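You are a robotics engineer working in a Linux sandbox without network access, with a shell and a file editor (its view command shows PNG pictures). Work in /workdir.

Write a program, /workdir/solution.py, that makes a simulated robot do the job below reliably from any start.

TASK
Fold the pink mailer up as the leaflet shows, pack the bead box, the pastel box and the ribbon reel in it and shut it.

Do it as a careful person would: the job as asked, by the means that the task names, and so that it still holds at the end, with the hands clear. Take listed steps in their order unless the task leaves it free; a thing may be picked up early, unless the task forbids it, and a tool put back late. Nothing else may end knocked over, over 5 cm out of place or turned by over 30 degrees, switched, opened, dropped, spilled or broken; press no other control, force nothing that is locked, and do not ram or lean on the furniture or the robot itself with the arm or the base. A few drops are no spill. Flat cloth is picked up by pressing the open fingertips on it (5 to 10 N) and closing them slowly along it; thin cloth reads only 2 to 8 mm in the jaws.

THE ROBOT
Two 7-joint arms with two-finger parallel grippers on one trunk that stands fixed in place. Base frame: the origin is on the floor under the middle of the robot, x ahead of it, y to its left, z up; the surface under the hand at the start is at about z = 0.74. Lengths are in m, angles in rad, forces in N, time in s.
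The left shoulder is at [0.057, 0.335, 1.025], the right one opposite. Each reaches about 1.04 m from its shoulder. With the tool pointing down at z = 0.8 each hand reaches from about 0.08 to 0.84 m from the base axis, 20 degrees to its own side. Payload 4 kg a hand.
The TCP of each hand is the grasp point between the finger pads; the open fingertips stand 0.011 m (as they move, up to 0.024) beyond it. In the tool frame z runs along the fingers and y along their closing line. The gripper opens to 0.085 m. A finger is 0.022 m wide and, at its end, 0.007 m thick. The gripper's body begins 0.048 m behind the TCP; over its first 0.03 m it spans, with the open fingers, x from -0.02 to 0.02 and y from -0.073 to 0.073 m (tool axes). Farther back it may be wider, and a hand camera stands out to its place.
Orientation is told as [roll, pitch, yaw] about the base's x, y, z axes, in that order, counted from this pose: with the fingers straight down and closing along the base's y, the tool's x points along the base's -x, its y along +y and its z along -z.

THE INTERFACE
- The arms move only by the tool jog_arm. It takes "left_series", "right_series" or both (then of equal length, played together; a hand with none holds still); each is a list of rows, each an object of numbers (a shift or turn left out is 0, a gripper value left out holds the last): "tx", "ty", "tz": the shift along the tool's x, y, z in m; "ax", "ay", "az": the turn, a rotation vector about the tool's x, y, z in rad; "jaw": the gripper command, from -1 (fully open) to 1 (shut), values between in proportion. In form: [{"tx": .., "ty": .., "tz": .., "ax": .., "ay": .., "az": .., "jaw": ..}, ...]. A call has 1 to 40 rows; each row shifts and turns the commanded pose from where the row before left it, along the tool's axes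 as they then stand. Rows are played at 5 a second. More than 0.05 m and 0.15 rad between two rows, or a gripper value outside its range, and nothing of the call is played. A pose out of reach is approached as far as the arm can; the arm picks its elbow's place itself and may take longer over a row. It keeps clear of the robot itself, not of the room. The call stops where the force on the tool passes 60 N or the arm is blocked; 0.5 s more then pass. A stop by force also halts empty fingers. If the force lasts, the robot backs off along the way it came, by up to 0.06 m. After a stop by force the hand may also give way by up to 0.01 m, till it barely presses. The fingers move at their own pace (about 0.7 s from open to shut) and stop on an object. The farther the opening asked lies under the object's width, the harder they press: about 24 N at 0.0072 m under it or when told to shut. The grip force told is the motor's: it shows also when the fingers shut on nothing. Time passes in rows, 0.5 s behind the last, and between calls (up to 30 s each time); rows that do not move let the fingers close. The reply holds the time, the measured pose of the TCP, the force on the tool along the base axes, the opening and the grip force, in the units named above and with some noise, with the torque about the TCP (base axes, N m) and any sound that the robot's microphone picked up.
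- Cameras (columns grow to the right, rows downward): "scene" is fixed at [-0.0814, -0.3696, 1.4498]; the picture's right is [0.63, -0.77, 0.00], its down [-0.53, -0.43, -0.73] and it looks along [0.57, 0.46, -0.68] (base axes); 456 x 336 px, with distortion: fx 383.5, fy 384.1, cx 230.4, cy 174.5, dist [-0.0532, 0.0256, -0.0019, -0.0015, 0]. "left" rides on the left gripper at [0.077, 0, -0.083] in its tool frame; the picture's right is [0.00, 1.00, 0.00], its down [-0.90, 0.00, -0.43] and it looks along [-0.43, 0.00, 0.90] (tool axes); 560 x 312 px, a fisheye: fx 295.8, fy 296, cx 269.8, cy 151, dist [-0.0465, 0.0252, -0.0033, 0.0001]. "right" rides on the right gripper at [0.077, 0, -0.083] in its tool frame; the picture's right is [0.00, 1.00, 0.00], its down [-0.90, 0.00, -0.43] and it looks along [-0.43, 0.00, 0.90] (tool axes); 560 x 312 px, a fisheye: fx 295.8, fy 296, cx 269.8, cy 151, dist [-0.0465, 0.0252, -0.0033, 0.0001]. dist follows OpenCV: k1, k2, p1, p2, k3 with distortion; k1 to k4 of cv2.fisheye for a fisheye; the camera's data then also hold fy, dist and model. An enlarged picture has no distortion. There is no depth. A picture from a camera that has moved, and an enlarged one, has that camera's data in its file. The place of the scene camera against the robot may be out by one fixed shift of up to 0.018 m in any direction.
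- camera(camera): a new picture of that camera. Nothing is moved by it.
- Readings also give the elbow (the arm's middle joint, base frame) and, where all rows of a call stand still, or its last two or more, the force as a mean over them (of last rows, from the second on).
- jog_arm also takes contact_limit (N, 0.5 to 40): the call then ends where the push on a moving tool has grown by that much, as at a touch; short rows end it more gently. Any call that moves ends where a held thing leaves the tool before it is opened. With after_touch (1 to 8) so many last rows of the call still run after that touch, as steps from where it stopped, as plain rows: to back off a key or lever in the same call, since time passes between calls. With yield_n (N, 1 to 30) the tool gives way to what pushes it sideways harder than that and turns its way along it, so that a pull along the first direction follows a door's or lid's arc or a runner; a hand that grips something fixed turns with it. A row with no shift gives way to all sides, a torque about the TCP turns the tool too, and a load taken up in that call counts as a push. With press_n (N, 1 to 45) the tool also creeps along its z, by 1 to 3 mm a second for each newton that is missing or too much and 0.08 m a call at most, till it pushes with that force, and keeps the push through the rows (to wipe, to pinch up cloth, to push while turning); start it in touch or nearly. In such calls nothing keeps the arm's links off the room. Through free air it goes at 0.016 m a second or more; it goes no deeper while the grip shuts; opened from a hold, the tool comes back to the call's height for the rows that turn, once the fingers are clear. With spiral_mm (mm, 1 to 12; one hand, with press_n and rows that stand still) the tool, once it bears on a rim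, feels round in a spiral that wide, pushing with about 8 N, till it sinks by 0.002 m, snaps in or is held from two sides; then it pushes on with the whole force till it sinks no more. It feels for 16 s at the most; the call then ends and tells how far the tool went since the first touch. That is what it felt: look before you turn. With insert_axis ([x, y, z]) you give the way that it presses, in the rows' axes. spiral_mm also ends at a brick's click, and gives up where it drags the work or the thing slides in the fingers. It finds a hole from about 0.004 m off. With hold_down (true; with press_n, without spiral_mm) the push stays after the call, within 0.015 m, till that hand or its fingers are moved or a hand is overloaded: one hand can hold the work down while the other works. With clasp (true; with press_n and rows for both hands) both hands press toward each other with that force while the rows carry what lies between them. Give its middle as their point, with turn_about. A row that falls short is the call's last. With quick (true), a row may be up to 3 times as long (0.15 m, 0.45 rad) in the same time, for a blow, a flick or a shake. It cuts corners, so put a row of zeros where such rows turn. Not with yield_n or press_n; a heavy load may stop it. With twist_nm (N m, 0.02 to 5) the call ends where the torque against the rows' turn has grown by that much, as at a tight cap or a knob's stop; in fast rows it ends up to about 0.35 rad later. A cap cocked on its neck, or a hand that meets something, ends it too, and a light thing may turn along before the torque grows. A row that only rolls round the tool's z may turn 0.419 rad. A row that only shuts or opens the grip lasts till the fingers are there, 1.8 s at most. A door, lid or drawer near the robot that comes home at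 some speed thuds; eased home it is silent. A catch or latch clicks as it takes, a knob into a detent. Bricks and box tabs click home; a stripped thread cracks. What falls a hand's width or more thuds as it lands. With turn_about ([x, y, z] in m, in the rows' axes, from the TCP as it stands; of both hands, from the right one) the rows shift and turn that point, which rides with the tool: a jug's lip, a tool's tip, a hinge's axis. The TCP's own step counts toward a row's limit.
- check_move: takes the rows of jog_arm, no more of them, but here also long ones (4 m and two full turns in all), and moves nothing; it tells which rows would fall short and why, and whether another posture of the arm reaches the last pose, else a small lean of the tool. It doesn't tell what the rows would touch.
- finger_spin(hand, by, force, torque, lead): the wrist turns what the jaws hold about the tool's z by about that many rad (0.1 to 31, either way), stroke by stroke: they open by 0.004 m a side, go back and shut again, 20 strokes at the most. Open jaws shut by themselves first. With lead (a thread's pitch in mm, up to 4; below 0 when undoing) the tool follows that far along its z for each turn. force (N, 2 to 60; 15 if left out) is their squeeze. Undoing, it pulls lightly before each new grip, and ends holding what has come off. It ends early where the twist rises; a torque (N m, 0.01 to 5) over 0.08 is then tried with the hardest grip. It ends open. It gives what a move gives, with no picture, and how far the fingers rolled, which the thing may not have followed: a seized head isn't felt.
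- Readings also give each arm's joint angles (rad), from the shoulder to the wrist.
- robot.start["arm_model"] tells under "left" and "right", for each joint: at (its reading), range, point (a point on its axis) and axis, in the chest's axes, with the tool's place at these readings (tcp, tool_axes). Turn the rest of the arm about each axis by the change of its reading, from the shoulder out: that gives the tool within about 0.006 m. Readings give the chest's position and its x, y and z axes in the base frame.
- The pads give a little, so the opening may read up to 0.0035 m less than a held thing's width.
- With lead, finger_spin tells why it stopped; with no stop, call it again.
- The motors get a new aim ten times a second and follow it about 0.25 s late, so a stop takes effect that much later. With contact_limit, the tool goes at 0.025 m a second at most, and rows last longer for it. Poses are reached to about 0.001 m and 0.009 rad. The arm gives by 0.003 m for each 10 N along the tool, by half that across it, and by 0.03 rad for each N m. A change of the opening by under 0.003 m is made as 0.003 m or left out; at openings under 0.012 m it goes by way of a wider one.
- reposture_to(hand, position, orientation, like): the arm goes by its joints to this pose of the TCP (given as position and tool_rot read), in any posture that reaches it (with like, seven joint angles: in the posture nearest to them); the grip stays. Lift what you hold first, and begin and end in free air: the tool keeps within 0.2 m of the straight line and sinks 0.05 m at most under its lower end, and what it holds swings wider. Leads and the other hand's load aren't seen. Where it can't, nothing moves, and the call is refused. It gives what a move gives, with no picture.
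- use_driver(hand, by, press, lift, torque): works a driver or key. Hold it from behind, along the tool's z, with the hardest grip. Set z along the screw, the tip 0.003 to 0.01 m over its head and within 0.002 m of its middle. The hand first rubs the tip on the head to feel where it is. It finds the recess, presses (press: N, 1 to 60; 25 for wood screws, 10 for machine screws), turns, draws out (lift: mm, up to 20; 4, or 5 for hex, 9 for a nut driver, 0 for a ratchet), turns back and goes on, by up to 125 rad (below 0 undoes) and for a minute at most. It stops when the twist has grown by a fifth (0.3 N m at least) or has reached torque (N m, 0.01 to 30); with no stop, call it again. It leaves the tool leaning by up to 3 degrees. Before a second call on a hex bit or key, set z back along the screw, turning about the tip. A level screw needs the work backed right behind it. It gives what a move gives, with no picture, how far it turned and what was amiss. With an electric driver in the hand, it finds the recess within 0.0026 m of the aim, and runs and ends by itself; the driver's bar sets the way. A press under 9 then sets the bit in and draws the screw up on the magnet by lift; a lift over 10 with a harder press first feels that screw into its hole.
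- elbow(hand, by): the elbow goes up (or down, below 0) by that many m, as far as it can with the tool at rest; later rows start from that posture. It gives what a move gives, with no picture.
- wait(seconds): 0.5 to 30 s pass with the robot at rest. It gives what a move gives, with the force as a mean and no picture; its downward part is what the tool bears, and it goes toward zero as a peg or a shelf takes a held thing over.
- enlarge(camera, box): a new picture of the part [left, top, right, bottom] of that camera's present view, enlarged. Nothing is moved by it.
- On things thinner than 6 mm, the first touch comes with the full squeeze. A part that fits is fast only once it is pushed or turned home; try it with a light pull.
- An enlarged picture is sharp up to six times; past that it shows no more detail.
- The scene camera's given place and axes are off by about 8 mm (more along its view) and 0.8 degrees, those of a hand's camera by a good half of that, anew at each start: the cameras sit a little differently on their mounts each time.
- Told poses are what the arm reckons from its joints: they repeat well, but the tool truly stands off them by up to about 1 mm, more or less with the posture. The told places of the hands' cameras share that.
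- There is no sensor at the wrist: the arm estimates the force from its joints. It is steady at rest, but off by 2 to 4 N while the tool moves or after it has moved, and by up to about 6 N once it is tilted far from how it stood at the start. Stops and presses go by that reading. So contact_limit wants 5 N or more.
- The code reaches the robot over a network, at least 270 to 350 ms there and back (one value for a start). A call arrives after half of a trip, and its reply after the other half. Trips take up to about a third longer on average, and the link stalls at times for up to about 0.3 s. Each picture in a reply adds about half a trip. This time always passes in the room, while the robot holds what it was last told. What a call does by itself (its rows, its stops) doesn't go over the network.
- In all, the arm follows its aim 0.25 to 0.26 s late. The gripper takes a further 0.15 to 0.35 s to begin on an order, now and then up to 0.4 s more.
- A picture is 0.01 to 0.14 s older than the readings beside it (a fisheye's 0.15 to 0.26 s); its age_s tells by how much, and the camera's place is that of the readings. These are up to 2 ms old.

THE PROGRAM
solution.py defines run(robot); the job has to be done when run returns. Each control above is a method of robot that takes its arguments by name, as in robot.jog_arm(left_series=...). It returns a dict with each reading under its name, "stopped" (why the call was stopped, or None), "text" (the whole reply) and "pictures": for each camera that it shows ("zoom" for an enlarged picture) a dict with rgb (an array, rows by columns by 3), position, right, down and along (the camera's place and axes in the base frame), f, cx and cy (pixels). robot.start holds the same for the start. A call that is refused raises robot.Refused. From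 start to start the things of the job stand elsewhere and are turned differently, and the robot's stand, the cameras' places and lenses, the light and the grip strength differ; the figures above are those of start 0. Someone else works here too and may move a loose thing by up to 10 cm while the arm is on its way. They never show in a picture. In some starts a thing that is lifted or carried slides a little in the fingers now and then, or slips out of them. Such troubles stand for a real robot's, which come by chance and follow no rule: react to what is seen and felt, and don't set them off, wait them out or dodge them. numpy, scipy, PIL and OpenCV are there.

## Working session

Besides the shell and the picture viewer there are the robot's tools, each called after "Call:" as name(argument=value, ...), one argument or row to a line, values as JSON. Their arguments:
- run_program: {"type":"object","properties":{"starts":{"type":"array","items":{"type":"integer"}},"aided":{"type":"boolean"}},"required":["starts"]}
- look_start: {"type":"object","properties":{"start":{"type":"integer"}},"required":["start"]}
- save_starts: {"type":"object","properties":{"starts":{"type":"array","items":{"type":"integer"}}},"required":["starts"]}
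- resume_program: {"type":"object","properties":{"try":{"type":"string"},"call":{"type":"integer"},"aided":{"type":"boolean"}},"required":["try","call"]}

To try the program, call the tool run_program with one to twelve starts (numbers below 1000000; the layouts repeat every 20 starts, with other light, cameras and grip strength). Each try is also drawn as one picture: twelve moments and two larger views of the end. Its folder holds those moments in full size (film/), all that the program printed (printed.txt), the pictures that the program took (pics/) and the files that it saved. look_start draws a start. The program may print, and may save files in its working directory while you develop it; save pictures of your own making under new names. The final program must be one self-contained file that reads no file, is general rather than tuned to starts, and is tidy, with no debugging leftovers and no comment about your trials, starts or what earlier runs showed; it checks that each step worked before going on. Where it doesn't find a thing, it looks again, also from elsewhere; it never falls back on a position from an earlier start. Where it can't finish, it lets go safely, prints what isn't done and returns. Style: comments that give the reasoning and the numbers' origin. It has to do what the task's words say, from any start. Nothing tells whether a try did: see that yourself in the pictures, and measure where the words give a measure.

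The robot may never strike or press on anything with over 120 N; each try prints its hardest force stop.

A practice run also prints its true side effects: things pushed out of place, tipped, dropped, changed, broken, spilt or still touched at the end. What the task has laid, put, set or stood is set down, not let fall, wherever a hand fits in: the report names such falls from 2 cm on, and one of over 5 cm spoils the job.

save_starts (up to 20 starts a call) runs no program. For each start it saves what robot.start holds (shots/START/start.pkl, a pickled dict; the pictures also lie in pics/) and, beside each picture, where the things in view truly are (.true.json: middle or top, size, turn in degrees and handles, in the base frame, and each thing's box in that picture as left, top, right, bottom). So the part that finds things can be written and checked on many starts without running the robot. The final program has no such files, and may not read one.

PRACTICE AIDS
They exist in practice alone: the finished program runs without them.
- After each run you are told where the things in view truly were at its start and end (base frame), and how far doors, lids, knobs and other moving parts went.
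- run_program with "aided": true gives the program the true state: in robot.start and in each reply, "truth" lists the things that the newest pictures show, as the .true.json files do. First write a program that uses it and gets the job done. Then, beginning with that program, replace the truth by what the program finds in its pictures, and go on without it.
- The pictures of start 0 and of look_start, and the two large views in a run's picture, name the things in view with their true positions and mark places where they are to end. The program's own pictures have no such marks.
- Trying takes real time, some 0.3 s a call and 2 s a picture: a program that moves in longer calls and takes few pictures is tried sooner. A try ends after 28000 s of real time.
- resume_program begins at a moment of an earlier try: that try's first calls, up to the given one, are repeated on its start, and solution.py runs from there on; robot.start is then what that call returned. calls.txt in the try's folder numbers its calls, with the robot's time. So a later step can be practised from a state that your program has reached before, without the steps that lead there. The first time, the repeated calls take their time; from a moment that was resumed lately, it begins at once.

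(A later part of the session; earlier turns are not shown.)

```bash
cd /workdir; sed -n 270,525p src/c_fold.py
```

```text
                self.go(own=[pose(-20, 140, 90, 0, (0, 15)), shifted(first, z=70), first])
            self.work(own=[push(wall, a) for a in range(-15, 166, 20)], step=12)
            self.go(own=[push(wall, a) for a in (140, 120, 100, 75)] + [shifted(push(wall, 75), y=35, z=40)])
            self.box.folds["%s %s ear" % (self.hand("own"), wall)] = 80
        self.note("ears")
        self.unpinch()

    def raise_back_wall(self):
        """Nudges the back wall upright by a wing; the friction in its crease keeps it there.

        It sags by some 8 degrees when its ears are bent, and under 86 the corner of its ear
        stands higher than the side wall's top can be folded.
        """
        def behind(a):
            return touching(*outer_face("left wing", LID_X + 60, 112, {"back": a}), 10, (18, 62))

        self.go(own=[pose(-10, 190, 120, 10, (10, 55)), shifted(behind(68), y=60), behind(68)])
        self.work(own=[behind(85), behind(94)], step=6)
        self.go(own=[behind(88), behind(82), shifted(behind(82), y=70)], step=8)
        self.note("upright")

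    def side_wall(self):
        """Raises a side flap, rolls it over the ears and locks its two tabs in the floor's slots."""
        x = -8

        def face(outer, over, reach=40):
            """A point on the inner wall, when top and inner wall together are turned by over."""
            folds = {"left outer": outer, "left top": min(over, 90), "left inner": max(over - 90, 0)}
            return outer_face("left inner", x, INNER_Y + reach, folds)

        def astride(over, lean, slack, reach=40):
            """One finger on the inner wall, the other slack mm behind the outer wall."""
            point = face(90, over, reach)[0]
            gap = (OUTER_Y + 2 + slack - point[1]) / cos(lean)
            return with_point((0, -gap / 2, 0), point, 0, (0, lean), gap)

        def astride_shut(z, gap):
            return pose(x, 90, z, gap=gap)

        grip = swung(PINCH, vec(-WALL_X, 0, 0), (0, -1, 0), 3)
        own = self.hand("own")
        self.pinch_front()
        if self.box.folds["back"] != 90:
            self.raise_back_wall()
        self.arms.heard = ""
        if self.box.folds.get(own + " inner", 0) < 25:
            # The mailer is tipped by its front wall, and put down with the flap on a finger.
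            under = pose(x, 192, 27, 15, (0, 56))
            self.go(own=[shifted(under, y=55, z=60), shifted(under, y=55)])
            self.work(other=[swung(grip, vec(0, -OUTER_Y, 0), (1, 0, 0), 15)])
            self.work(own=[under])
            self.work(other=[grip])
            self.note("under")
            # Set down as it was taken up, the mailer pushes back with a few newtons only.
            if self.arms.force[self.hand("other")][2] > 12:
                raise Trouble("the front wall has turned in the fingers")
            self.work(own=[touching(*face(a, 0), 15 - a / 6, (0, ramp(a, (30, 60, 90), (56, 52, 40)))) for a in range(30, 91, 10)], step=15)
            self.work(own=[touching(*face(90, a), 0, (0, 40 - a / 4)) for a in (10, 20, 30, 40)], step=8)
            self.work(own=[astride(55, 26, 8)] * 3 + [astride(a, 22, s) for a, s in ((65, 10), (75, 9), (85, 6), (95, 2))], step=6)
        else:
            # A flap that has sprung open again is curled, and is scooped up with open jaws.
            def behind_wall(y, z, lean, gap):
                return with_point((0, gap / 2, 0), (x, y, z), 0, (0, lean), gap)

            self.go(own=[behind_wall(170, 90, 50, 80), behind_wall(160, 34, 50, 80)])
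            self.work(other=[grip], own=[behind_wall(125, 38, 45, 75), behind_wall(105, 42, 32, 65), astride(95, 22, 2)], step=8)
        self.note("95")
        # The jaws close step by step. The tabs would strike the floor short of their slots, so
        # over the last 30 degrees the fingers rise and drag the inner wall up with them.
        for a in range(105, 176, 10):
            reach = ramp(a, (95, 145, 175), (40, 48, 32))
            self.work(own=[astride(a, ramp(a, (95, 165), (20, 2)), 0.5, reach)] * 2, step=3)
        self.work(own=[astride_shut(z, 0) for z in (33, 34, 35, 36, 37)], step=3)
        self.note("shut gap %.1f" % self.at("own")[6])
        # Two walls with the ears between them are three layers of card.
        if self.at("own")[6] < 2.4 * CARD:
            raise Trouble("the two walls are not both between the fingers")
        # Shut, they drag the tabs down into the slots; a push on the top then drives them home.
        self.work(own=[astride_shut(28, 0)], step=2)
        self.work(own=[astride_shut(19, 0)], step=2)
        self.work(own=[astride_shut(18, 13)] * 3 + [astride_shut(12, 13)], step=2)
        self.go(own=[astride_shut(12, 30)] * 3 + [astride_shut(80, 30)] + [astride_shut(77, 0)] * 3)
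        self.note("eased")
        self.arms.feel(self.hand("own"), self.box.base(astride_shut(55, 0), self.side), 15)
        self.note("pressed")
        self.let_go("own", 60)
        # Each tab clicks as it locks.
        self.clicks[own] += self.arms.heard.count("click")
        self.box.folds.update({own + " " + part: 90 for part in ("outer", "top", "inner")})
        if self.clicks[own] >= 2:
            self.box.folds.update({"front": 90, "back": 90, own + " front ear": 90, own + " back ear": 90})
        self.unpinch()

    def take(self, good, grip):
        """Grips a good and lifts it just over the others. The pose is in the base frame."""
        hand, width = self.hand("own"), grip[6]
        wide = min(width + 24, 85)
        opened = withdrawn(grip, tip_length(width) - tip_length(wide), wide)
        self.arms.travel({hand: [shifted(opened, z=45)] * 2 + [shifted(opened, z=22)]})
        if self.arms.feel(hand, opened, 8):
            raise Trouble("a finger came down on something")
        # The grip is at its hardest from 7.2 mm under the width; the pads give by up to 3.5 mm.
        self.arms.play({hand: [shifted(grip, gap=width - 9)] * 3})
        self.note("gripped %.1f" % self.arms.at[hand][6])
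        if abs(self.arms.at[hand][6] - width) > 4.5:
            raise Trouble("the %s is not square between the fingers" % good.name)
        self.arms.holding[hand] = width - 6
        good.place = None
        self.arms.travel({hand: [shifted(grip, z=32, gap=width - 9)]})

    def set_down(self, down, play):
        """Lowers a held good till it touches, and opens by play mm a side. The pose is in the base frame."""
        hand = self.hand("own")
        if not self.arms.feel(hand, shifted(down, z=-7)):
            raise Trouble("nothing was felt under what was to be set down")
        self.note("set down %.1f" % (self.arms.at[hand][2] - down[2]))
        del self.arms.holding[hand]
        loose = shifted(self.arms.at[hand], z=1.5, gap=down[6] + 9 + 2 * play)
        self.arms.travel({hand: [loose] * 3 + [withdrawn(loose, 28)]})

    def round_the_lid(self, hand, p):
        """The way from a pose (base frame) to beside the box, clear of its walls and of the lid's wings.

        The wings reach out to y = 135, and a leaning hand with its camera needs 145 mm to turn round.
        """
        side = SIDE[hand]
        out = 280 - (p[1] - self.box.y) * side
        return [shifted(p, y=max(out, 0) * side), shifted(p, x=self.box.x - 20 - p[0], y=out * side)]

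    def in_berth(self, good):
        """The pose in which a held good stands on the floor, in the frame of the side being worked on."""
        level = good.grip(good.berth, CARD, 0, good.lean, good.width - 9)
        down = swung(level, vec(*good.berth, CARD), (1, 0, 0), good.tilt)
        return mirrored(shifted(down, z=good.width / 2 * abs(sin(good.tilt))), self.side)

    def way_in(self, good):
        """The way of a held good to just over its berth: low over the table, and high only across the wall."""
        down, hand = self.in_berth(good), self.hand("own")

        def carried(x, y, z):
            return pose(x, y, z, 0, (good.lean, 0), down[6])

        way = [self.box.local(p, self.side) for p in self.round_the_lid(hand, self.arms.aim[hand])]
        return way + [carried(*way[-1][:2], 42), carried(-15, 170, 42), carried(-15, 150, 95), carried(0, 70, 95),
                      shifted(down, x=-8, z=80), shifted(down, x=-2, z=42)]

    def put_in(self, good):
        """Sets a good down in its berth, and leaves the mailer away from the lid."""
        self.set_down(self.box.base(self.in_berth(good), self.side), 4)
        good.packed = True
        self.go(own=[shifted(self.aim("own"), x=-15, z=75), pose(-40, 60, 170)])

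    def tuck(self):
        """Takes the tuck flap from the side and turns it about its crease, which spares the lid's own.

        It is left at 55 degrees: still stiff enough to press on the front wall and hold the lid shut.
        """
        crease = vec(WALL_X, 0, CARD / 2 + TUCK_X - WALL_X)

        def rolled(a):
            return swung(pose(WALL_X, 55, crease[2] + 25, 270, (0, 82)), crease, (0, -1, 0), a)

        wide = shifted(rolled(0), x=8, gap=70)
        self.go(own=[pose(20, 220, 220, 270, (0, 45), 70), shifted(wide, y=90), wide])
        self.work(own=[shifted(wide, gap=0)] * 4 + [rolled(0)])
        self.note("tuck gripped %.1f" % self.at("own")[6])
        self.work(own=[rolled(a) for a in range(10, 111, 10)])
        self.work(own=[rolled(a) for a in range(100, 54, -15)])
        opened = shifted(rolled(55), gap=40)
        self.go(own=[opened] * 3 + [shifted(opened, y=130)])
        self.box.folds["tuck"] = 55

    def wing(self):
        """Bends a wing of the upright lid as far as it goes.

        It has to rest at 88 degrees or more, or it will land on the side wall's top.
        """
        def push(a):
            point, normal = outer_face("left wing", LID_X + 40, WING_Y + 35, {"back": 90, "left wing": a})
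            return touching(point, normal, 10, ramp(a, (0, 45, 90, 165), ((18, 62), (0, 62), (-15, 60), (-24, 56))))

        first = push(-35)
        self.go(own=[pose(30, 230, 170, 10, (0, 55)), shifted(first, y=50, z=10), first])
        self.work(own=[push(a) for a in range(-15, 166, 20)] + [push(177)], step=12)
        self.arms.wait(6)
        self.note("wing in")
        self.go(own=[push(a) for a in (145, 125, 105, 80)] + [shifted(push(80), y=60, z=20)])
        self.box.folds[self.hand("own") + " wing"] = 92

    def lower_lid(self):
        """Pushes the lid down till it is 36 degrees open; tells whether the wings went in between the walls."""
        def push(opening):
            return touching(*lid_face("lid", -25, opening, y=-40), 10, ramp(opening, (35, 90), ((15, 35), (30, 48))))

        self.go(other=[BEFORE, shifted(STEADY, x=-20, y=-50, z=60), shifted(STEADY, y=-10, z=15), STEADY],
                own=[pose(70, 200, 200, 10, (20, 40)), shifted(push(102), x=15, y=170), shifted(push(102), x=15), push(102)])
        self.hold("other", 16)
        way = self.ways({"own": [push(a) for a in range(90, 35, -9)]})
        # A fresh lid that is stopped on the way has a wing on a wall's top.
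        caught = self.arms.play(way, step=12, contact_limit=14) and self.box.folds.get("lid", 0) < 20
        self.note("lid 36 caught %s" % bool(caught))
        if caught:
            self.go(own=[push(102), shifted(push(102), x=15, y=170), pose(30, 230, 200, 10, (10, 40))])
            self.let_go("other", 60)
            return False
        self.go(own=[push(50), push(62), push(72), shifted(push(72), x=10, y=40, z=55)])
        return True

    def tuck_in(self):
        """Shuts the lid with its tuck flap inside the front wall.

        The open jaws come down over the crease between the two like a V-block: the rear finger
        lowers the lid while the front one bends the flap. The flap's edge reaches the rim when
        the lid is 27 degrees open, and passes inside it only if bent to 104 degrees by then.
        """
        gap = 62

        def vee(opening, tuck):
            front = lid_face("tuck", 28, opening, tuck)[0]
            along = optimize.brentq(lambda s: np.linalg.norm(lid_face("lid", -s, opening)[0] - front) - gap, 0, 110)
            rear = lid_face("lid", -along, opening)[0]
            return pose(*(front + rear) / 2, 90, (np.degrees(np.arctan2(front[2] - rear[2], rear[0] - front[0])), 0), gap)

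        def last(opening):
            """Wide open, so that the rear finger alone presses and the front one passes outside the wall."""
            return with_point((0, -42.5, 0), lid_face("lid", -gap - 2, opening)[0], 90, (6, 0), 85)

        self.go(own=[pose(0, 45, 195, 90, (22, 0), gap)])
        # The front finger would push the mailer away, so the other hand goes behind the back wall.
        backstop = touching(vec(WALL_X + CARD / 2 + 0.5, -2, 48), vec(1, 0, 0), 0, (26, -58))
        beside = [shifted(backstop, x=-10, y=-145, z=35), shifted(backstop, x=12, y=-115, z=10), shifted(backstop, x=8)]
        self.go(other=[shifted(STEADY, z=3), withdrawn(STEADY, 70)] + beside + [backstop])
        self.work(own=[vee(a, t) for a, t in ((54, 64), (46, 80), (40, 98), (35, 115))], step=10)
        self.note("vee 35")
        self.work(own=[vee(a, 115) for a in (29, 23, 18)], step=5)
        self.note("vee 18")
        self.work(own=[last(9)] * 3, step=5)
        self.note("last 9")
        self.work(own=[last(a) for a in (4, 0, -3)], step=5)
        self.note("down")
        self.arms.wait(4)
        self.let_go("own", 70)
        self.go(other=beside[::-1] + [shifted(beside[0], y=-30, z=60)])
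        self.box.folds.update({"lid": 87, "tuck": 90, "left wing": 90, "right wing": 90})

    def press_lid(self):
        """Presses on the lid near its front, where it goes down to the rim only if the flap is inside."""
        self.go(other=[pose(-36, 0, RIM + 60), pose(-36, 0, RIM + 25)])
        self.arms.feel(self.hand("other"), self.box.base(pose(-36, 0, RIM - 3.5), self.side), 15)
        self.arms.wait(2)
        self.note("lid pressed %.1f" % self.at("other")[2])
        home = self.at("other")[2] < RIM + 2
        self.let_go("other", 60)
        if not home:
            raise Trouble("the lid does not go down")
        self.pressed = True
```

```bash
cd /workdir; cat src/d_job.py src/z_run.py; cat dev/final.sh dev/mk.sh dev/m1.py; ls dev
```

```text
# ---------------------------------------------------------------------------------------------
# Making room
# ---------------------------------------------------------------------------------------------

def slide_stops(box, x, y):
    """The blank's way to (x, y) and yaw 0, in legs of a quarter turn at most.

    It is moved before it is turned, as only the goal is known to leave room for the lid to swing.
    Crosswise it stays 40 mm farther from the table's edge, to keep the near finger on the table.
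    """
    start = vec(box.x, box.y, box.yaw)
    if abs(box.yaw) > 95:
        legs = [[start, vec(x + 40, y, box.yaw), vec(x + 40, y, np.sign(box.yaw) * 90)]]
        legs.append([legs[0][-1], vec(x, y, 0)])
    else:
        legs = [[start, vec(x + ramp(abs(box.yaw), (30, 90), (0, 40)), y, box.yaw), vec(x, y, 0)]]
    return [[a + (b - a) * t for a, b in zip(leg, leg[1:]) for t in np.linspace(0, 1, 11)[1:]] for leg in legs]


def taken_up(chart, box, flat, upright):
    """For each square of the map, how far it is from all that the card or a low hand will yet sweep.

    The blank is to lie at flat while its two long walls are raised, and then to stand at upright.
    """
    swept = np.zeros(chart.points.shape[:2], np.uint8)

    def mark(points):
        cv2.fillPoly(swept, [np.round(chart.cells(points)[:, ::-1]).astype(np.int32)], 1)

    def mark_band(near, far, half):
        mark(vec((near, -half), (far, -half), (far, half), (near, half)) + (0, upright[1]))

    if box.folds.get("back", 0) < 60:
        for stop in [(box.x, box.y, box.yaw)] + sum(slide_stops(box, *flat), []):
            blank = Mailer(*stop, 0)
            for *_, outline in PANELS.values():
                mark(blank.point(at_height(np.array(outline, float), 0)))
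            mark(blank.point([(-100, -180, 0), (100, -180, 0), (100, 180, 0), (-100, 180, 0)]))
        mark_band(flat[0] - 150, flat[0], 165)
    # The side flaps, the ears with the hands that bend them, and the finger that goes under a flap.
    mark_band(min(box.x, upright[0]) - 62, max(box.x, upright[0]) + 62, 230)
    mark_band(min(box.x, upright[0]) - 90, upright[0] + 135, 165)
    mark_band(upright[0] - 40, upright[0] + 25, 275)
    return ndimage.distance_transform_edt(swept == 0) * chart.CELL


# ---------------------------------------------------------------------------------------------
# The job
# ---------------------------------------------------------------------------------------------

class Job(Folding):
    """Looks, decides on the next move, and checks it."""

    def __init__(self, robot):
        super().__init__(robot)
        self.troubles = (Trouble, robot.Refused)
        self.cameras = {h: Camera() for h in HANDS}
        # The floor is 114 x 170 mm inside. The two smaller goods go along the back wall, with the
        # wrist leaning away from the lid and tilted away from the nearer side wall, since the
        # gripper's links are 114 mm wide at the rim. The pastel box goes before them.
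        self.goods = [Good("bead box", "blue", 56, 42, (24, 42), lean=-18, tilt=17),
                      Good("ribbon reel", "red", 50, 50, (27, -29), lean=-18, tilt=-8, round_=True),
                      Good("pastel box", "green", 40, 70, (-28, -10))]
        self.bench = self.chart = self.flat = self.upright = None
        # The hand that has last looked at the mailer, as long as nothing has been done since.
        self.looker = None

    def view(self, hand):
        return View(self.arms.picture(hand), self.cameras[hand])

    def overview(self, height):
        """Both hands look down from three sides, which also tells a camera's shift from a thing's."""
        pictures = []
        for p in (pose(400, 130, height, 0, (22, 0)), pose(470, 160, height, 90, (0, 18)), pose(540, 130, height, 180, (-10, 0))):
            self.arms.travel({h: [mirrored(p, SIDE[h])] for h in HANDS})
            pictures += [(h, self.arms.picture(h)) for h in HANDS]
        self.arms.travel({h: [mirrored(pose(450, 250, 1020, 20), SIDE[h])] for h in HANDS})
        return pictures

    def views_around(self, height=1080):
        self.retire(*HANDS)
        return [View(p, self.cameras[h]) for h, p in self.overview(height)]

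    def survey(self):
        """Finds the blank, the table and the goods. The blank's outline also calibrates the cameras."""
        for h in HANDS:
            with contextlib.suppress(self.arms.robot.Refused):
                self.arms.straighten(h, mirrored(pose(450, 250, 1000, 30), SIDE[h]))
        for height in (1080, 1040, 1100):
            pictures = self.overview(height)
            for h, camera in self.cameras.items():
                camera.balance([p for hand, p in pictures if hand == h])
            views = [View(p, self.cameras[h]) for h, p in pictures]
            share, *guess = TableMap(views, 740).find_blank()

            def shape_of(values):
                self.cameras["left"].mount[:], self.cameras["right"].mount[:] = values[4:10], values[10:]
                return mailer_shape(Mailer(*values[:4]))

            # The table is at about 740, and a hand's camera may be off by 4 mm and 0.4 degrees.
            values, fitting = fit_outline(views, "pink", shape_of, np.r_[guess, 740, np.zeros(12)],
                                          [30, 30, 10, 1] + [4, 4, 4, 0.4, 0.4, 0.4] * 2)
            shape_of(values)
            self.note("survey share %.2f fitting %d table %.1f" % (share, fitting, values[3]))
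            # A blank in plain view is pink nearly all over, and gives over a thousand points that fit.
            if share > 0.4 and fitting > 400:
                break
        else:
            raise Trouble("the flat mailer was not found")
        self.box = Mailer(values[0], values[1], wrap(values[2]), values[3])
        self.chart = TableMap(views, self.box.table)
        self.bench = self.chart.find_bench()
        self.find_goods(views)

    def find_goods(self, views):
        """Updates the goods on the table, and returns those that were seen."""
        shape = mailer_shape(self.box)
        chart = TableMap([v.without(shape) for v in views], self.box.table)
        allowed = (self.bench.inside(chart.points) > -10) & (self.bench.from_leaflet(chart.points) > 0)
        return [good for good in self.goods if find_good(good, chart, allowed)]

    def lying(self):
        return [good for good in self.goods if good.place is not None and not good.packed]

    def station(self, hand, p):
        """A pose beside the mailer that doesn't turn with it."""
        return Mailer(self.box.x, self.box.y, 0, self.box.table).base(p, SIDE[hand])

    def look(self, doubts=(), both_ways=False):
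        """The other hand looks down on the mailer; updates it and the goods.

        A true fit leaves 3 % of the silhouette amiss at worst. A mailer that has moved is looked at
        again from over its new place, and one that is not recognised, from all around.
        """
        hand, own = self.hand("other"), self.hand("own")
        above = pose(10 if self.box.folds.get("back", 0) > 60 else -45, 25, 330)
        for _ in range(3):
            views = []
            for p in [pose(-40, 25, 330, 180)] * both_ways + [above]:
                aside = self.arms.aim[own] if self.arms.holding else self.station(own, REST)
                self.arms.travel({hand: [self.station(hand, p)], own: [aside]})
                views.append(self.view(hand))
            seen, misfit = track_mailer(views, self.box, self.bench, doubts)
            self.note("look %s misfit %.3f" % (vec(seen.x, seen.y, seen.yaw), misfit), seen=seen)
            if misfit < 0.1 and np.hypot(seen.x - self.box.x, seen.y - self.box.y) < 30:
                break
            if misfit > 0.1 and not self.arms.holding:
                seen, misfit = track_mailer(self.views_around(), self.box, self.bench, doubts)
                self.note("far look %s misfit %.3f" % (vec(seen.x, seen.y, seen.yaw), misfit), seen=seen)
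            if misfit < 0.15:
                self.box = seen
        else:
            raise Trouble("the mailer is not as it was left")
        self.box, self.looker = seen, hand
        on_table = self.find_goods(views[-1:])
        if min(self.clicks.values()) >= 2:
            for good in self.goods:
                # One that was felt to stand in there may be hidden by another, but must not show outside.
                good.packed = lies_inside(good, views[-1], seen) or good.packed and good not in on_table

    def retire(self, *hands):
        """Takes hands up and to their own sides."""
        ways = {}
        for h in hands:
            p = self.arms.aim[h].copy()
            p[2], p[6] = max(p[2], self.box.table + 130), 0
            behind = p[0] > self.box.x + 70 and p[2] < self.box.table + 250
            ways[h] = [p] + (self.round_the_lid(h, p) if behind else []) + [self.station(h, REST)]
        self.arms.travel(ways)

    def back_off(self):
        """Sets down what is held, opens, and draws the hands out along their fingers."""
        arms = self.arms
        held, arms.holding = arms.holding, {}
        for hand in sorted((self.hand("own"), self.hand("other")), key=lambda h: h in held):
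            if hand in held:
                arms.feel(hand, shifted(arms.aim[hand], z=self.box.table - arms.aim[hand][2]))
            p = arms.at[hand]
            if p[2] < self.box.table + 240:
                gap = min(p[6] + 16, 85) if p[6] > 1.5 else 0
                out = withdrawn(p, 70, gap)
                arms.play({hand: [shifted(p, z=1, gap=gap)] * 3 + [out, shifted(out, z=40)]}, step=15)
        self.retire(*HANDS)

    # Handling the goods

    def room(self, poses, good):
        """The least distance between a hand that works on a good and all else."""
        shapes = [g.shape(*g.place, g.yaw, self.box.table) for g in self.lying() if g is not good]
        card = [r.mean(axis=0) + (r - r.mean(axis=0)) * k for r in mailer_shape(self.box)[1::2] for k in (0.3, 0.65, 1)]
        balls, radii = (np.concatenate(part) for part in zip(*[hand_balls(p) for p in poses]))
        return np.min(np.minimum(cKDTree(np.vstack(sum(shapes, card))).query(balls)[0],
                                 self.bench.from_leaflet(balls, balls[:, 2] - self.box.table)) - radii)

    def strain(self, p, good):
        """How awkward a grip is: turned from the wrist's easy yaw, at the end of its reach, or near other things.

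        The unit is one degree of yaw; 1 mm too little reach counts 10 and 1 mm too little room 60.
        """
        # The last joint's range, with some left over for leaning.
        if not -30 <= p[3] * self.side <= 290:
            return np.inf
        span, room = wrist_span(p, self.side), self.room([shifted(p, gap=min(p[6] + 24, 85))], good)
        return abs(p[3] * self.side - 25) + np.hypot(*p[4:6]) + 10 * max(285 - span, span - 690, 0) + 60 * max(4 - room, 0)

    def best_grip(self, good, for_packing):
        return min(good.grips(self.box.table, for_packing), key=lambda p: self.strain(p, good))

    def hover(self, good, yaw, height):
        """A pose from which the camera sees a good beside the fingers, leaning as far as the reach needs."""
        upright = pose(*(good.place + 25 * vec(cos(yaw), sin(yaw))), self.box.table + height, yaw)
        outward = upright[:3] - SHOULDER * (1, self.side, 1)
        across = vec(-outward[1], outward[0], 0) / np.hypot(*outward[:2])
        leaning = [swung(upright, vec(*good.place, self.box.table), across, a) for a in (0, -8, 8, -16, 16, -24, 24)]
        return next((p for p in leaning if 285 < wrist_span(p, self.side) < 690), upright)

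    def spot(self, good, for_packing):
        """Brings the hand of its side over a good, and looks till it lies where it was expected."""
        for attempt in range(6):
            if good.place is None and good not in self.find_goods(self.views_around(1080 - 20 * attempt)):
                continue
            self.side = 1 if good.place[1] > self.box.y else -1
            hand, expected = self.hand("own"), good.place
            yaw = self.best_grip(good, for_packing)[3]
            high = self.hover(good, yaw, 130)
            way = self.round_the_lid(hand, high)[::-1] if high[0] > self.box.x - 20 else []
            self.retire(*HANDS)
            self.arms.travel({hand: way + [high, self.hover(good, yaw, 95)]})
            if good not in self.find_goods([self.view(hand)]):
                good.place = None
            elif np.linalg.norm(good.place - expected) < 25:
                self.note("%s at %s yaw %.0f" % (good.name, good.place, good.yaw), good=good)
                return
        raise Trouble("the %s was not found" % good.name)

    def move_aside(self, good):
        """Puts a good on the nearest free place on its side where it is easily taken again."""
        self.spot(good, False)
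        points, start, grip = self.chart.points, good.place, self.best_grip(good, False)
        # It stays on the table and in reach, and an open finger (28 mm) fits between it and all else.
        room = np.minimum.reduce(
            [taken_up(self.chart, self.box, self.flat, self.upright) - 12, self.bench.inside(points) - 8,
             self.bench.from_leaflet(points) - 45, points[..., 0] - 300, 690 - points[..., 0], (points[..., 1] - self.box.y) * self.side - 120]
            + [np.linalg.norm(points - g.place, axis=-1) - g.radius - 28 for g in self.lying() if g is not good]) - good.radius
        place = points.reshape(-1, 2)[(np.linalg.norm(points - start, axis=-1) - 50 * np.minimum(room, 0)).argmin()]
        moved = shifted(grip, *(place - start), gap=grip[6] - 9)

        def turned_there(angle):
            return swung(moved, vec(*place, 0), (0, 0, 1), angle)

        def cost(angle):
            sweep = [shifted(turned_there(a), z=32) for a in np.linspace(0, angle, 8)]
            return self.strain(shifted(turned_there(angle), gap=grip[6]), good) + 60 * max(-self.room(sweep, good), 0)

        down = turned_there(min(range(-150, 151, 30), key=cost))
        self.take(good, grip)
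        self.arms.travel({self.hand("own"): [shifted(moved, z=32), shifted(down, z=32), shifted(down, z=12)]})
        self.set_down(down, 8)
        good.place, good.yaw = place, good.yaw + down[3] - grip[3]
        self.arms.travel({self.hand("own"): [shifted(self.arms.aim[self.hand("own")], z=40)]})
        self.retire(self.hand("own"))

    def go_watched(self, way, tolerance):
        """The own hand goes in short legs, between which the other sees whether the mailer still stands there."""
        for start, end in zip([self.aim("own")] + way, way):
            legs = int(np.linalg.norm(end[:3] - start[:3]) / 60) + 1
            for leg in range(legs):
                self.go(own=[start + (end - start) * (leg + 1) / legs])
                share = vacated(self.view(self.hand("other")), self.box, self.arms.at[self.hand("own")])
                self.note("vacated %.3f at %s" % (share, self.aim("own")[:3]))
                if share > tolerance:
                    return False
        return True

    def pack(self, good):
        self.spot(good, True)
        # More strain than any yaw alone can give: it is first put where it can be taken the right way.
        if self.strain(self.best_grip(good, True), good) > 450:
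            self.move_aside(good)
            self.spot(good, True)
        self.take(good, self.best_grip(good, True))
        # A shift of 15 mm bares about 2 % of the silhouette. The tolerance grows, in case that was noise.
        for tolerance in (0.02, 0.03, 0.04):
            self.go(other=[WATCH])
            if self.go_watched(self.way_in(good), tolerance):
                self.put_in(good)
                return
            # The good waits outside while the mailer is found and brought back to its place.
            p = self.aim("own")
            p[2] = max(p[2], 95 if p[1] < 160 else 0)
            self.go(own=[p, shifted(p, y=max(300 - p[1], 0))])
            self.look()
            if self.set_right():
                self.look()
        raise Trouble("the mailer does not stay in its place")

    # The order of work

    def in_the_way(self, flat, upright):
        free = taken_up(self.chart, self.box, flat, upright)
        return [good for good in self.lying() if self.chart.look_up(free, good.place[None])[0] < good.radius]

    def choose_place(self):
        """Chooses where to work, so that as few goods as can be are in the way.

        The flat blank needs table for a finger before it, and must not reach the leaflet. Later
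        the mailer stands at x = 450 or more, where hands that lean toward the robot can reach it.
        """
        x = min(self.bench.near + 165, self.bench.foot - END_X - 22)
        self.flat, self.upright = min(
            ((vec(x, y), vec(max(450, x), y)) for y in range(-60, 61, 10)),
            key=lambda places: len(self.in_the_way(*places)) + abs(places[0][1]) / 200 + 10 * (self.bench.inside(places[0] - (0, 180)) < 0))
        self.note("plan %s %s %s" % (self.flat, self.upright, [g.name for g in self.in_the_way(self.flat, self.upright)]))

    def set_right(self):
        """Deals with one thing that would hinder the next step; tells whether there was any."""
        box = self.box
        place = self.upright if box.folds.get("back", 0) > 60 else self.flat
        astray = np.abs(vec(box.x, box.y) - place).max() > 16 or abs(box.yaw) > 5
        in_the_way = self.in_the_way(self.flat, self.upright) if min(self.clicks.values()) < 2 else []
        if in_the_way:
            self.move_aside(in_the_way[0])
        elif astray and box.folds.get("front", 0) < 30:
            self.slide_blank(slide_stops(box, *place)[0])
        elif astray and box.folds["front"] > 65 and box.folds.get("lid", 0) < 20:
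            self.carry(*place)
        else:
            return False
        return True

    def stage(self, what, side, move, done, doubts=(), both_ways=False):
        """Makes a move, up to five times, till a look shows that it has worked.

        Doubts are the angles at which the move may have left its creases if it has failed.
        """
        tries, troubled = 0, False
        for _ in range(16):
            try:
                if troubled:
                    troubled = False
                    self.back_off()
                self.side = side
                if self.looker != self.hand("other"):
                    self.look(doubts if tries else (), both_ways and tries > 0)
                if done():
                    return
                if tries == 5:
                    break
                self.looker = None
                if not self.set_right():
                    tries += 1
                    move()
            except self.troubles as trouble:
                print("Trouble with %s: %s." % (what, trouble))
                self.note("trouble: %s" % trouble)
                self.looker, troubled = None, True
        raise Trouble("there is no getting on with " + what)

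    def bent(self, least, *names):
        return all(self.box.folds.get(name, 0) > least for name in names)

    def flaps(self):
        """Bends the tuck flap and the own side's wing, as far as they are not bent yet."""
        self.pinch_front()
        if not self.bent(35, "tuck"):
            self.tuck()
        if not self.bent(70, self.hand("own") + " wing"):
            self.wing()
        self.unpinch()

    def lid(self):
        if self.bent(76, "lid"):
            self.press_lid()
        elif self.lower_lid():
            self.tuck_in()
        else:
            for side in (1, -1):
                self.side = side
                self.retire(*HANDS)
                self.pinch_front()
                self.wing()
                self.unpinch()

    def steps(self):
        """The job in its order, as arguments of stage. Each check asks for what the next move needs."""
        yield "the front wall", 1, self.front_wall, lambda: self.bent(72, "front"), [{"front": a} for a in (3, 25, 50, 81)]
        yield "the back wall", 1, self.back_wall, lambda: self.bent(78, "back"), [{"back": a} for a in (3, 30, 58, 88)]
        for h in HANDS:
            ears = h + " front ear", h + " back ear"
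            yield ("the %s ears" % h, SIDE[h], self.ears, lambda: self.bent(55, *ears),
                   [dict(zip(ears, angles)) for angles in ((80, 5), (5, 80), (5, 5))], True)
        for h in HANDS[::-1]:
            parts = h + " outer", h + " top", h + " inner"
            yield ("the %s side wall" % h, SIDE[h], self.side_wall, lambda: self.clicks[h] >= 2 and self.bent(80, parts[0]),
                   [dict(zip(parts, angles)) for angles in ((3, 3, 3), (45, 15, 3), (50, 45, 55))])
        for good in self.goods:
            # The hand that is to take the good does the looking.
            side = -1 if good.place is None or good.place[1] > self.box.y else 1
            yield "packing the " + good.name, side, lambda: self.pack(good), lambda: good.packed
        yield ("the tuck flap and left wing", 1, self.flaps, lambda: self.bent(35, "tuck") and self.bent(70, "left wing"),
               [{"tuck": 3}, {"left wing": 3}, {"left wing": 45}])
        yield "the right wing", -1, self.flaps, lambda: self.bent(70, "right wing"), [{"right wing": a} for a in (3, 45)]
        yield "the lid", -1, self.lid, lambda: self.pressed and self.bent(82, "lid"), [{"lid": a, "tuck": 60} for a in (3, 30, 54)]

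    def do(self):
        """Does the job, or as much of it as can be done, and leaves the hands clear."""
        steps, what = self.steps(), "finding the mailer"
        try:
            self.survey()
            self.choose_place()
            for what, *how in steps:
                self.stage(what, *how)
        except self.troubles as trouble:
            print("Giving up: %s." % trouble)
            print("Not done: %s." % ", ".join([what] + [step[0] for step in steps]))
            self.note("giving up: %s" % trouble)
            with contextlib.suppress(*self.troubles):
                if self.box:
                    self.back_off()
        else:
            print("The mailer is folded, packed and shut.")
            with contextlib.suppress(*self.troubles):
                self.retire(*HANDS)


def run(robot):
    Job(robot).do()
#!/bin/bash
# builds the tidy single file
cd /workdir; cat src/[a-z]_*.py | grep -v '^\s*self\.note(' > solution.py; python3 -m py_compile solution.py; grep -n "note" solution.py
#!/bin/bash
# mk.sh main.py : builds solution.py for a dev run
cd /workdir; cat src/[a-y]_*.py dev/wrap.py dev/$1 > solution.py; python3 -m py_compile solution.py
def run(robot): Dev(robot).do()
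a.png
b.png
b1.png
b2.png
b_see_036.py
bak038
bench.json
c_fold_033.py
c_fold_035.py
c_fold_036.py
cam.py
chk.py
d1.py
d2.py
d3.py
d4.py
d5.py
d_job_035.py
d_job_036.py
e1.py
e10.py
e2.py
e3.py
e4.py
e5.py
e6.py
e7.py
e8.py
e9.py
fake.py
final.sh
geo.py
kin.py
leaf.png
lg.py
lib.py
lib0.py
m1.png
m1.py
m2.py
m3.py
m4.py
mk.sh
off.py
scenes0.png
scenes1.png
t1.py
t10.py
t11.py
t12.py
t13.py
t14.py
t15.py
t16.py
t17.py
t18.py
t19.py
t2.py
t20.py
t21.py
t3.py
t4.py
t5.py
t6.py
t7.py
t8.py
t9.py
v1.py
wrap.py
```

```bash
cd /workdir/dev; cat fake.py; cat wrap.py; cat chk.py
```

```text
# runs solution.py against the kinematic stand-in: fake.py layout [y] [-v]
import sys,os,json,glob; sys.path.insert(0,'/workdir/dev'); sys.path.insert(0,'/workdir'); os.chdir('/tmp')
import chk, solution as S, numpy as np
L=int(sys.argv[1]); T={}
for f in glob.glob(f'/workdir/shots/{L}/pics/*.true.json'):
    for t in json.load(open(f))['things']: T[t['name']]=t
B=json.load(open('/workdir/dev/bench.json'))[str(L)]
F=chk.Fake(740.5); F.leaf=B[2:]
S.Arms.check_grips=lambda s:None
S.Folding.touch=lambda s,r,depth=25:(s.work(**{r:[S.shifted(s.aim(r),z=-{36:24}.get(depth,9 if r=='own' else 12))]}),s.at(r)[2])[1]
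def feel(s,h,t,limit=6):
    s.play({h:[t]},step=4); return limit!=8
S.Arms.feel=feel
def note(self,tag,**k):
    F.tag=tag; F.own=self.hand('own')
    if 'plan' in tag or 'trouble' in tag: print(L,tag)
def survey(s):
    for h in S.HANDS: s.arms.straighten(h,S.mirrored(S.pose(450,250,1000,30),S.SIDE[h]))
    s.overview(1080); m=T['pink mailer']; s.box=S.Mailer(m['centre'][0]*1e3,m['centre'][1]*1e3,float(os.environ.get('YAW',S.wrap(m['yaw']+90))),740)
    s.chart=S.TableMap([],740); s.bench=S.Bench(0,*B)
    for g in s.goods: g.place=np.array(T[g.name]['centre'][:2])*1e3; g.yaw=T[g.name]['yaw']+90*('pastel' in g.name); g.fit=1
S.Dev.note=note; S.Dev.survey=survey; S.Dev.view=lambda s,h:None
S.track_mailer=lambda v,b,bench,d=():(b,0); S.Job.find_goods=lambda s,v:s.lying(); S.lies_inside=lambda g,v,b:g.place is None
MV=[float(x) for x in os.environ.get('MOVE','').split()]; cnt=[0]
def vac(v,b,h):
    cnt[0]+=1
    if MV and cnt[0]==4: b.x+=MV[0]; b.y+=MV[1]; b.yaw+=MV[2]; return 1
    return 0
S.vacated=vac
take=S.Folding.take
def tk(s,g,p):
    rep=F.rep
    def r(*a):
        o=rep(*a); k=s.hand('own')+'_finger_gap'; o[k]=max(o[k],p[6]/1000); return o
    F.rep=r; take(s,g,p); F.rep=rep
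S.Folding.take=tk
if len(sys.argv)>2:
    mr=S.Job.choose_place
    def m(s):
        mr(s); s.flat[1]=s.upright[1]=float(sys.argv[2])
    S.Job.choose_place=m
def fw(s):
    F.push=True; fw0(s); F.push=False
fw0=S.Folding.front_wall; S.Folding.front_wall=fw
rep0=F.rep
def rep1(*a):
    o=rep0(*a); o['heard']='click, click'
    if getattr(F,'push',0) and F.tag.startswith('bite'): o['left_force']=[-15,0,0]
    if F.tag=='95':
        for h in S.HANDS: o[h+'_finger_gap']=max(o[h+'_finger_gap'],.009 if F.own==h else 0)
    return o
F.rep=rep1
if os.environ.get("CATCH"):
    ll=S.Folding.lower_lid; pl=S.Arms.play
    def ll2(s):
        first=not hasattr(s,"c"); s.c=1
        if first: S.Arms.play=lambda a,w,step=40,turn=7.5,**o:(pl(a,{h:x[:3] for h,x in w.items()},step,turn,**o),"x")[1] if o.get("contact_limit")==14 else pl(a,w,step,turn,**o)
        r=ll(s); S.Arms.play=pl; return r
    S.Folding.lower_lid=ll2
S.run(F); print('time',round(F.clock),'calls',F.n)


import os, pickle
np.set_printoptions(precision=1, suppress=True, linewidth=170)
START = int(os.getcwd().split('start')[-1].split('_')[0]) if 'start' in os.getcwd() else 0
VAR = START // 20
def ab(n): return ''.join(w[0] for w in n.split()).upper() if n != 'lid' else 'LID'


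class Dev(Job):
    def __init__(self, robot):
        super().__init__(robot)
        self.truth = {}; self.n = -1; self.shown = {}; self.rec = []
        a = self.arms
        read = a.read
        def reading(reply):
            for t in reply.get('truth') or []:
                self.truth[t['name']] = t
            if False and reply.get('stopped') and 'as was asked' not in reply['stopped'] and 'left the tool' not in reply['stopped']: print('   STOP', self.n + 1, reply['stopped'][:110])
            r = read(reply); self.n += 1; a.reply = reply
            with open('log.txt', 'a') as f:
                f.write(f"{self.n} t={reply.get('clock')} " + ' | '.join(f"{h[0].upper()} aim {a.aim[h]} off {a.at[h]-a.aim[h]} f {a.force[h]} q {np.round(reply.get(h+'_joint angles', 0), 1)}" for h in HANDS) + ' | ' + self.state() + '\n      ' + ' / '.join(l for l in reply.get('text', '').split('\n') if not any(l.startswith(k) for k in ('left_', 'right_', 'left joints', 'right joints', 'chest', 'clock', 'truth')))[:400] + '\n')
            for h, p in (reply.get('pictures') or {}).items():
                if self.n > 0 and p and self.box: pickle.dump((h, p, self.cameras[h].mount, self.cameras[h].cast, vars(self.box), self.truth), open(f'view{self.n:03d}.pkl', 'wb'))
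            return r
        a.read = reading
        reading(robot.start)

    def state(self):
        m = self.truth.get('pink mailer')
        if not m: return ''
        return (f"M {m['centre'][0]*1000:.0f},{m['centre'][1]*1000:.0f},{m['centre'][2]*1000-741:.0f} y{wrap(m['yaw']+90):.0f} t{m['tilt']} | "
              + ' '.join(f"{ab(n[12:])}{t['now']:.0f}" for n, t in sorted(self.truth.items()) if 'now' in t and 'mailer' in n and abs(t['now']) > 2.5 and (abs(t['now'] - 90) > 4.6 or n.endswith(('lid', 'flap', 'back wall')))))

    def note(self, tag, seen=None, good=None):
        a = self.arms; f = lambda h: ','.join(f'{v:.0f}' for v in a.force[h])
        extra = ''
        if seen: extra = ' || ' + ' '.join(f'{ab(n)}{v:.0f}' for n, v in seen.folds.items() if v not in (0, 90))
        if good and good.name in self.truth: t = self.truth[good.name]; extra = f" || true {np.array(t['centre'])*1e3} {t['yaw']}"
        with open('notes.txt', 'a') as o:
            o.write(f"#{self.n} {tag} t={a.reply.get('clock')} fL {f('left')} fR {f('right')} | {self.state()}{extra}\n")
        with open(f'state{self.n:03d}.pkl', 'wb') as o:
            if seen: pickle.dump(dict(box=vars(seen), clicks=self.clicks, aim=a.aim, side=self.side, bench=vars(self.bench), cams={h: vars(c) for h, c in self.cameras.items()},
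                                 goods=[(g.place, g.yaw, g.packed) for g in self.goods], flat=getattr(self, 'flat', None), upright=getattr(self, 'upright', None)), o)
        if not seen: os.remove(f'state{self.n:03d}.pkl')


def guarded(robot, body):
    j = Dev(robot)
    try:
        body(j)
    except Trouble as e:
        import traceback
        print('TROUBLE', e, [f'{t.name}:{t.lineno}' for t in traceback.extract_tb(e.__traceback__)][2:]); j.note('at trouble')
# local geometry checker
import sys,numpy as np,cv2
sys.path.insert(0,'/workdir/dev'); sys.path.insert(0,'/workdir/src')
from a_base import *
import kin
from scipy.spatial import cKDTree
np.set_printoptions(precision=1,suppress=True,linewidth=170)
def boxpts(x0,x1,y0,y1,s0,s1,d=5):
    g=lambda a,b:np.linspace(a,b,max(2,int(abs(b-a)/d)+2))
    X,Y,S=np.meshgrid(g(x0,x1),g(y0,y1),g(s0,s1),indexing='ij')
    m=np.zeros(X.shape,bool); m[[0,-1]]=1; m[:,[0,-1]]=1; m[:,:,[0,-1]]=1
    return np.c_[X[m],Y[m],-S[m]]
_c={}
def hull(gap):
    gap=round(max(gap,0))
    if gap in _c: return _c[gap]
    g=gap/2; P=[]; back=23.6-tip_length(gap)
    for s in (1,-1):
        P+= [boxpts(-11,11,s*g,s*(g+7),0,5.5,3),boxpts(-11,11,s*g,s*(g+12.5),5.5,35,3)]
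        for t in np.arange(35,100-back,3.):
            w=np.interp(t,[35,45,88-back,105-back],[g+12.5,g+27,63+10*g/42.5,55+10*g/42.5]); x=np.interp(t,[40,41,60,61],[11,15,15,18])
            P.append(boxpts(-x,x,s*np.interp(t,[35,45,71-back],[g,g+2,8]),s*w,t,t+.1,5))
    tipn=sum(len(p) for p in P[:2])
    o=-back
    P+=[boxpts(-20,20,-40,40,71.6+o,125+o,7),boxpts(-56,0,-20,20,108+o,146+o,7),boxpts(0,97,-18,18,108+o,140+o,7),boxpts(0,78,-50,50,160+o,195+o,8)]
    a=np.arange(0,360,12.)
    for t in np.arange(112,380,10.): r=np.interp(t,[112,125,150,160],[30,37,37,45]); P.append(np.c_[r*cos(a),r*sin(a),np.full(len(a),-t-o)])
    _c[gap]=np.vstack(P); return _c[gap]
def cloud(p): return hull(p[6])@axes(p).T+p[:3]
def segd(P,poly):
    d=np.full(len(P),1e9); ins=np.zeros(len(P),bool)
    for a,b in zip(poly,np.roll(poly,-1,0)):
        e=b-a
        if e@e<1e-9: continue
        t=np.clip((P-a)@e/(e@e),0,1); d=np.minimum(d,np.linalg.norm(P-a-t[:,None]*e,axis=1))
        if a[1]!=b[1]: ins^=((a[1]>P[:,1])!=(b[1]>P[:,1]))&(P[:,0]<a[0]+(P[:,1]-a[1])*e[0]/e[1])
    return np.where(ins,0,d),ins,d
def clear(p,folds,skip_tip=0,thr=12):
    H=hull(p[6]); C=cloud(p)[-H[:,2]>=skip_tip]; S=-H[-H[:,2]>=skip_tip,2]; out={}
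    for n,(T,s) in panel_places(folds).items():
        L=(C-s)@T; m=np.abs(L[:,2]-1.5)<thr+2
        if not m.any(): continue
        d,ins,e=segd(L[m,:2],np.array(PANELS[n][3],float)); dz=np.abs(L[m,2]-1.5)-1.5
        D=np.where(ins,dz,np.hypot(d,np.maximum(dz,0))); i=D.argmin()
        if D[i]<thr: out[n]=(round(D[i]),round(S[m][i]))
    out['z']=round(C[S>30][:,2].min())
    return out
def hands(p,q): return round(cKDTree(cloud(p)).query(cloud(q))[0].min())
def render(items,folds,name,size=420,ctr=(20,0,80),sc=0.75):
    ims=[]
    for az,el in ((-90,89.9),(-90,0),(180,0),(-140,25)):
        f=-vec(cos(az)*cos(el),sin(az)*cos(el),sin(el)); r=np.cross(f,(0,0,1)); r/=np.linalg.norm(r); u=np.cross(r,f)
        pr=lambda P:np.c_[size/2+sc*(P-ctr)@r,size/2-sc*(P-ctr)@u].astype(np.int32)
        im=np.full((size,size,3),255,np.uint8)
        for p,col in zip(items,((200,120,0),(0,140,0),(0,0,0))):
            for x,y in pr(cloud(p)):
                if 0<=x<size and 0<=y<size: im[y,x]=col
        for n,(T,s) in panel_places(folds).items():
            cv2.polylines(im,[pr(np.c_[np.array(PANELS[n][3]),np.full(len(PANELS[n][3]),1.5)]@T.T+s)],True,(120,0,255),1,cv2.LINE_AA)
        ims.append(im)
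    im=np.hstack(ims)
    if name: cv2.imwrite(name,im)
    return im
class Fake:
    """kinematic stand-in: tracks rows with IK, reports reach and clearances"""
    class Refused(Exception): pass
    def __init__(s,floor=743.,verbose=True):
        s.q={h:kin.Q0[h].copy() for h in HANDS}; s.T={h:kin.fk(h,s.q[h])[:2] for h in HANDS}; s.gap={h:85. for h in HANDS}
        s.clock=0; s.n=0; s.stop_z=floor; s.verbose=verbose; s.start=s.rep(); s.tag=''
    def rep(s,stopped=None):
        r=dict(clock=s.clock,stopped=stopped,text='',pictures={},heard='click')
        for h in HANDS:
            p,R=s.T[h]; r[h+'_position']=list(p); r[h+'_tool_rot']=list(Rotation.from_matrix(R@FINGERS_DOWN).as_euler('xyz')); r[h+'_force']=[0,0,0]; r[h+'_torque']=[0,0,0]
            r[h+'_finger_gap']=s.gap[h]/1000; r[h+'_joint angles']=list(s.q[h]); r[h+'_gripper_force']=0
        return r
    def P(s,h):
        p,R=s.T[h]; return vec(*(p*1000+R[:,2]*tip_length(s.gap[h])),*attitude(R,0),s.gap[h])
    def reposture_to(s,hand,position,orientation,like):
        s.T[hand]=(np.array(position),Rotation.from_euler('xyz',orientation).as_matrix()@FINGERS_DOWN); s.q[hand],e,er=kin.ik(hand,*s.T[hand],np.array(like),it=40,null=0); s.clock+=2; s.n+=1
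        if e>1e-3: print('  reposture fails',hand)
        return s.rep()
    def wait(s,seconds): s.clock+=seconds; return s.rep()
    def camera(s,camera): r=s.rep(); r['pictures']={camera:None}; return r
    def jog_arm(s,left_series=None,right_series=None,**kw):
        ser={h:x for h,x in (('left',left_series),('right',right_series)) if x}; n=len(next(iter(ser.values()))); assert n<=40
        s.n+=1; worst={h:0 for h in ser}; hh=999; zz=999; tr=999; stopped=None; sh=999; j7=0; lf=999
        for i in range(n):
            for h,x in ser.items():
                r=x[i]; t=vec(*[r.get(k,0) for k in('tx','ty','tz')]); w=vec(*[r.get(k,0) for k in('ax','ay','az')])
                assert np.linalg.norm(t)<=.05 and (np.linalg.norm(w)<=.15 or (np.linalg.norm(t)<1e-6 and abs(w[2])<=.419)),(r,s.tag)
                p,R=s.T[h]; s.T[h]=(p+R@t,R@kin.rv(w)); s.gap[h]=42.5*(1-r['jaw']) if 'jaw' in r else s.gap[h]
                s.q[h],e,er=kin.ik(h,*s.T[h],s.q[h],it=12,null=0.2); worst[h]=max(worst[h],e*1000,er*300)
                W=(s.T[h][0]-.3095*s.T[h][1][:,2])*1000; sh=min(sh,np.linalg.norm(W-(58,335*SIDE[h],1025))); j7=max(j7,abs(s.q[h][6]))
                C=cloud(s.P(h)); zz=min(zz,C[-hull(s.gap[h])[:,2]>30,2].min()-740); tr=min(tr,np.hypot(C[:,0],C[:,1]).min())
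                if getattr(s,'leaf',None):
                    f,ly=s.leaf; lf=min(lf,np.maximum.reduce([(f+(C[:,2]-740)*.728-C[:,0])*.81,np.abs(C[:,1]-ly)-210,C[:,2]-1005]).min())
                if 'contact_limit' in kw and C[:,2].min()<s.stop_z and (R@t)[2]<-.001: stopped='touch as was asked'
            if i%2==0 or i==n-1: hh=min(hh,hands(s.P('left'),s.P('right')))
            s.clock+=.2
            if stopped: break
        s.clock+=.9
        flags=[f'IK {h} {worst[h]:.0f}' for h in ser if worst[h]>1]+[t for t,c in ((f'hands {hh}',hh<26),(f'low {zz:.0f}',zz<15),(f'trunk {tr:.0f}',tr<105),(f'shoulder {sh:.0f}',sh<255),(f'j7 {j7:.2f}',j7>2.97),(f'leaflet {lf:.0f}',lf<15)) if c]
        if flags and s.verbose: print(f'  call {s.n} {s.tag}:',', '.join(flags),*[f'{h[0]}{s.P(h).round()}' for h in ser])
        return s.rep(stopped)
```

```bash
cd /workdir; dev/mk.sh m1.py; cp solution.py /tmp/sol_dev.py; cd dev; cat > /tmp/fk.sh <<'EOF'
cd /workdir/dev
for L in 0 1 2 3 4 5 6 7 8 9 10 11 12 13 14 15 16 17 18 19; do echo $L; done | xargs -P 2 -I{} sh -c 'python3 fake.py {} > /tmp/fk_{}.txt 2>&1'
EOF
nohup bash /tmp/fk.sh > /dev/null 2>&1 &
sleep 420; for L in 0 1 2 3 4 5 6 7 8 9 10 11 12 13 14 15 16 17 18 19; do echo "== $L"; cut -c1-170 /tmp/fk_$L.txt 2>/dev/null | head -12; done
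```

```text
== 0
0 plan [365.   0.] [450.   0.] ['bead box', 'ribbon reel']
The mailer is folded, packed and shut.
time 670 calls 269
== 1
1 plan [400.  10.] [450.  10.] ['bead box', 'pastel box']
The mailer is folded, packed and shut.
time 674 calls 271
== 2
2 plan [415. -10.] [450. -10.] ['ribbon reel']
The mailer is folded, packed and shut.
time 645 calls 257
== 3
3 plan [363.   0.] [450.   0.] ['pastel box']
The mailer is folded, packed and shut.
time 643 calls 258
== 4
4 plan [463.   0.] [463.   0.] []
The mailer is folded, packed and shut.
time 613 calls 246
== 5
5 plan [425. -20.] [450. -20.] []
The mailer is folded, packed and shut.
time 629 calls 249
== 6
6 plan [360. -10.] [450. -10.] []
  call 22 lift braced 15.0: trunk 104 l[220.  20. 740.   0.   0.   0.   0.]
The mailer is folded, packed and shut.
time 624 calls 249
== 7
7 plan [500.   0.] [500.   0.] ['bead box']
The mailer is folded, packed and shut.
time 631 calls 255
== 8
8 plan [463. -10.] [463. -10.] []
The mailer is folded, packed and shut.
time 614 calls 246
== 9
9 plan [363.   0.] [450.   0.] ['ribbon reel']
The mailer is folded, packed and shut.
time 705 calls 281
== 10
10 plan [365.  20.] [450.  20.] ['pastel box']
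The mailer is folded, packed and shut.
time 651 calls 260
== 11
11 plan [417.   0.] [450.   0.] []
The mailer is folded, packed and shut.
time 624 calls 247
== 12
== 13
== 14
== 15
== 16
== 17
== 18
== 19
```

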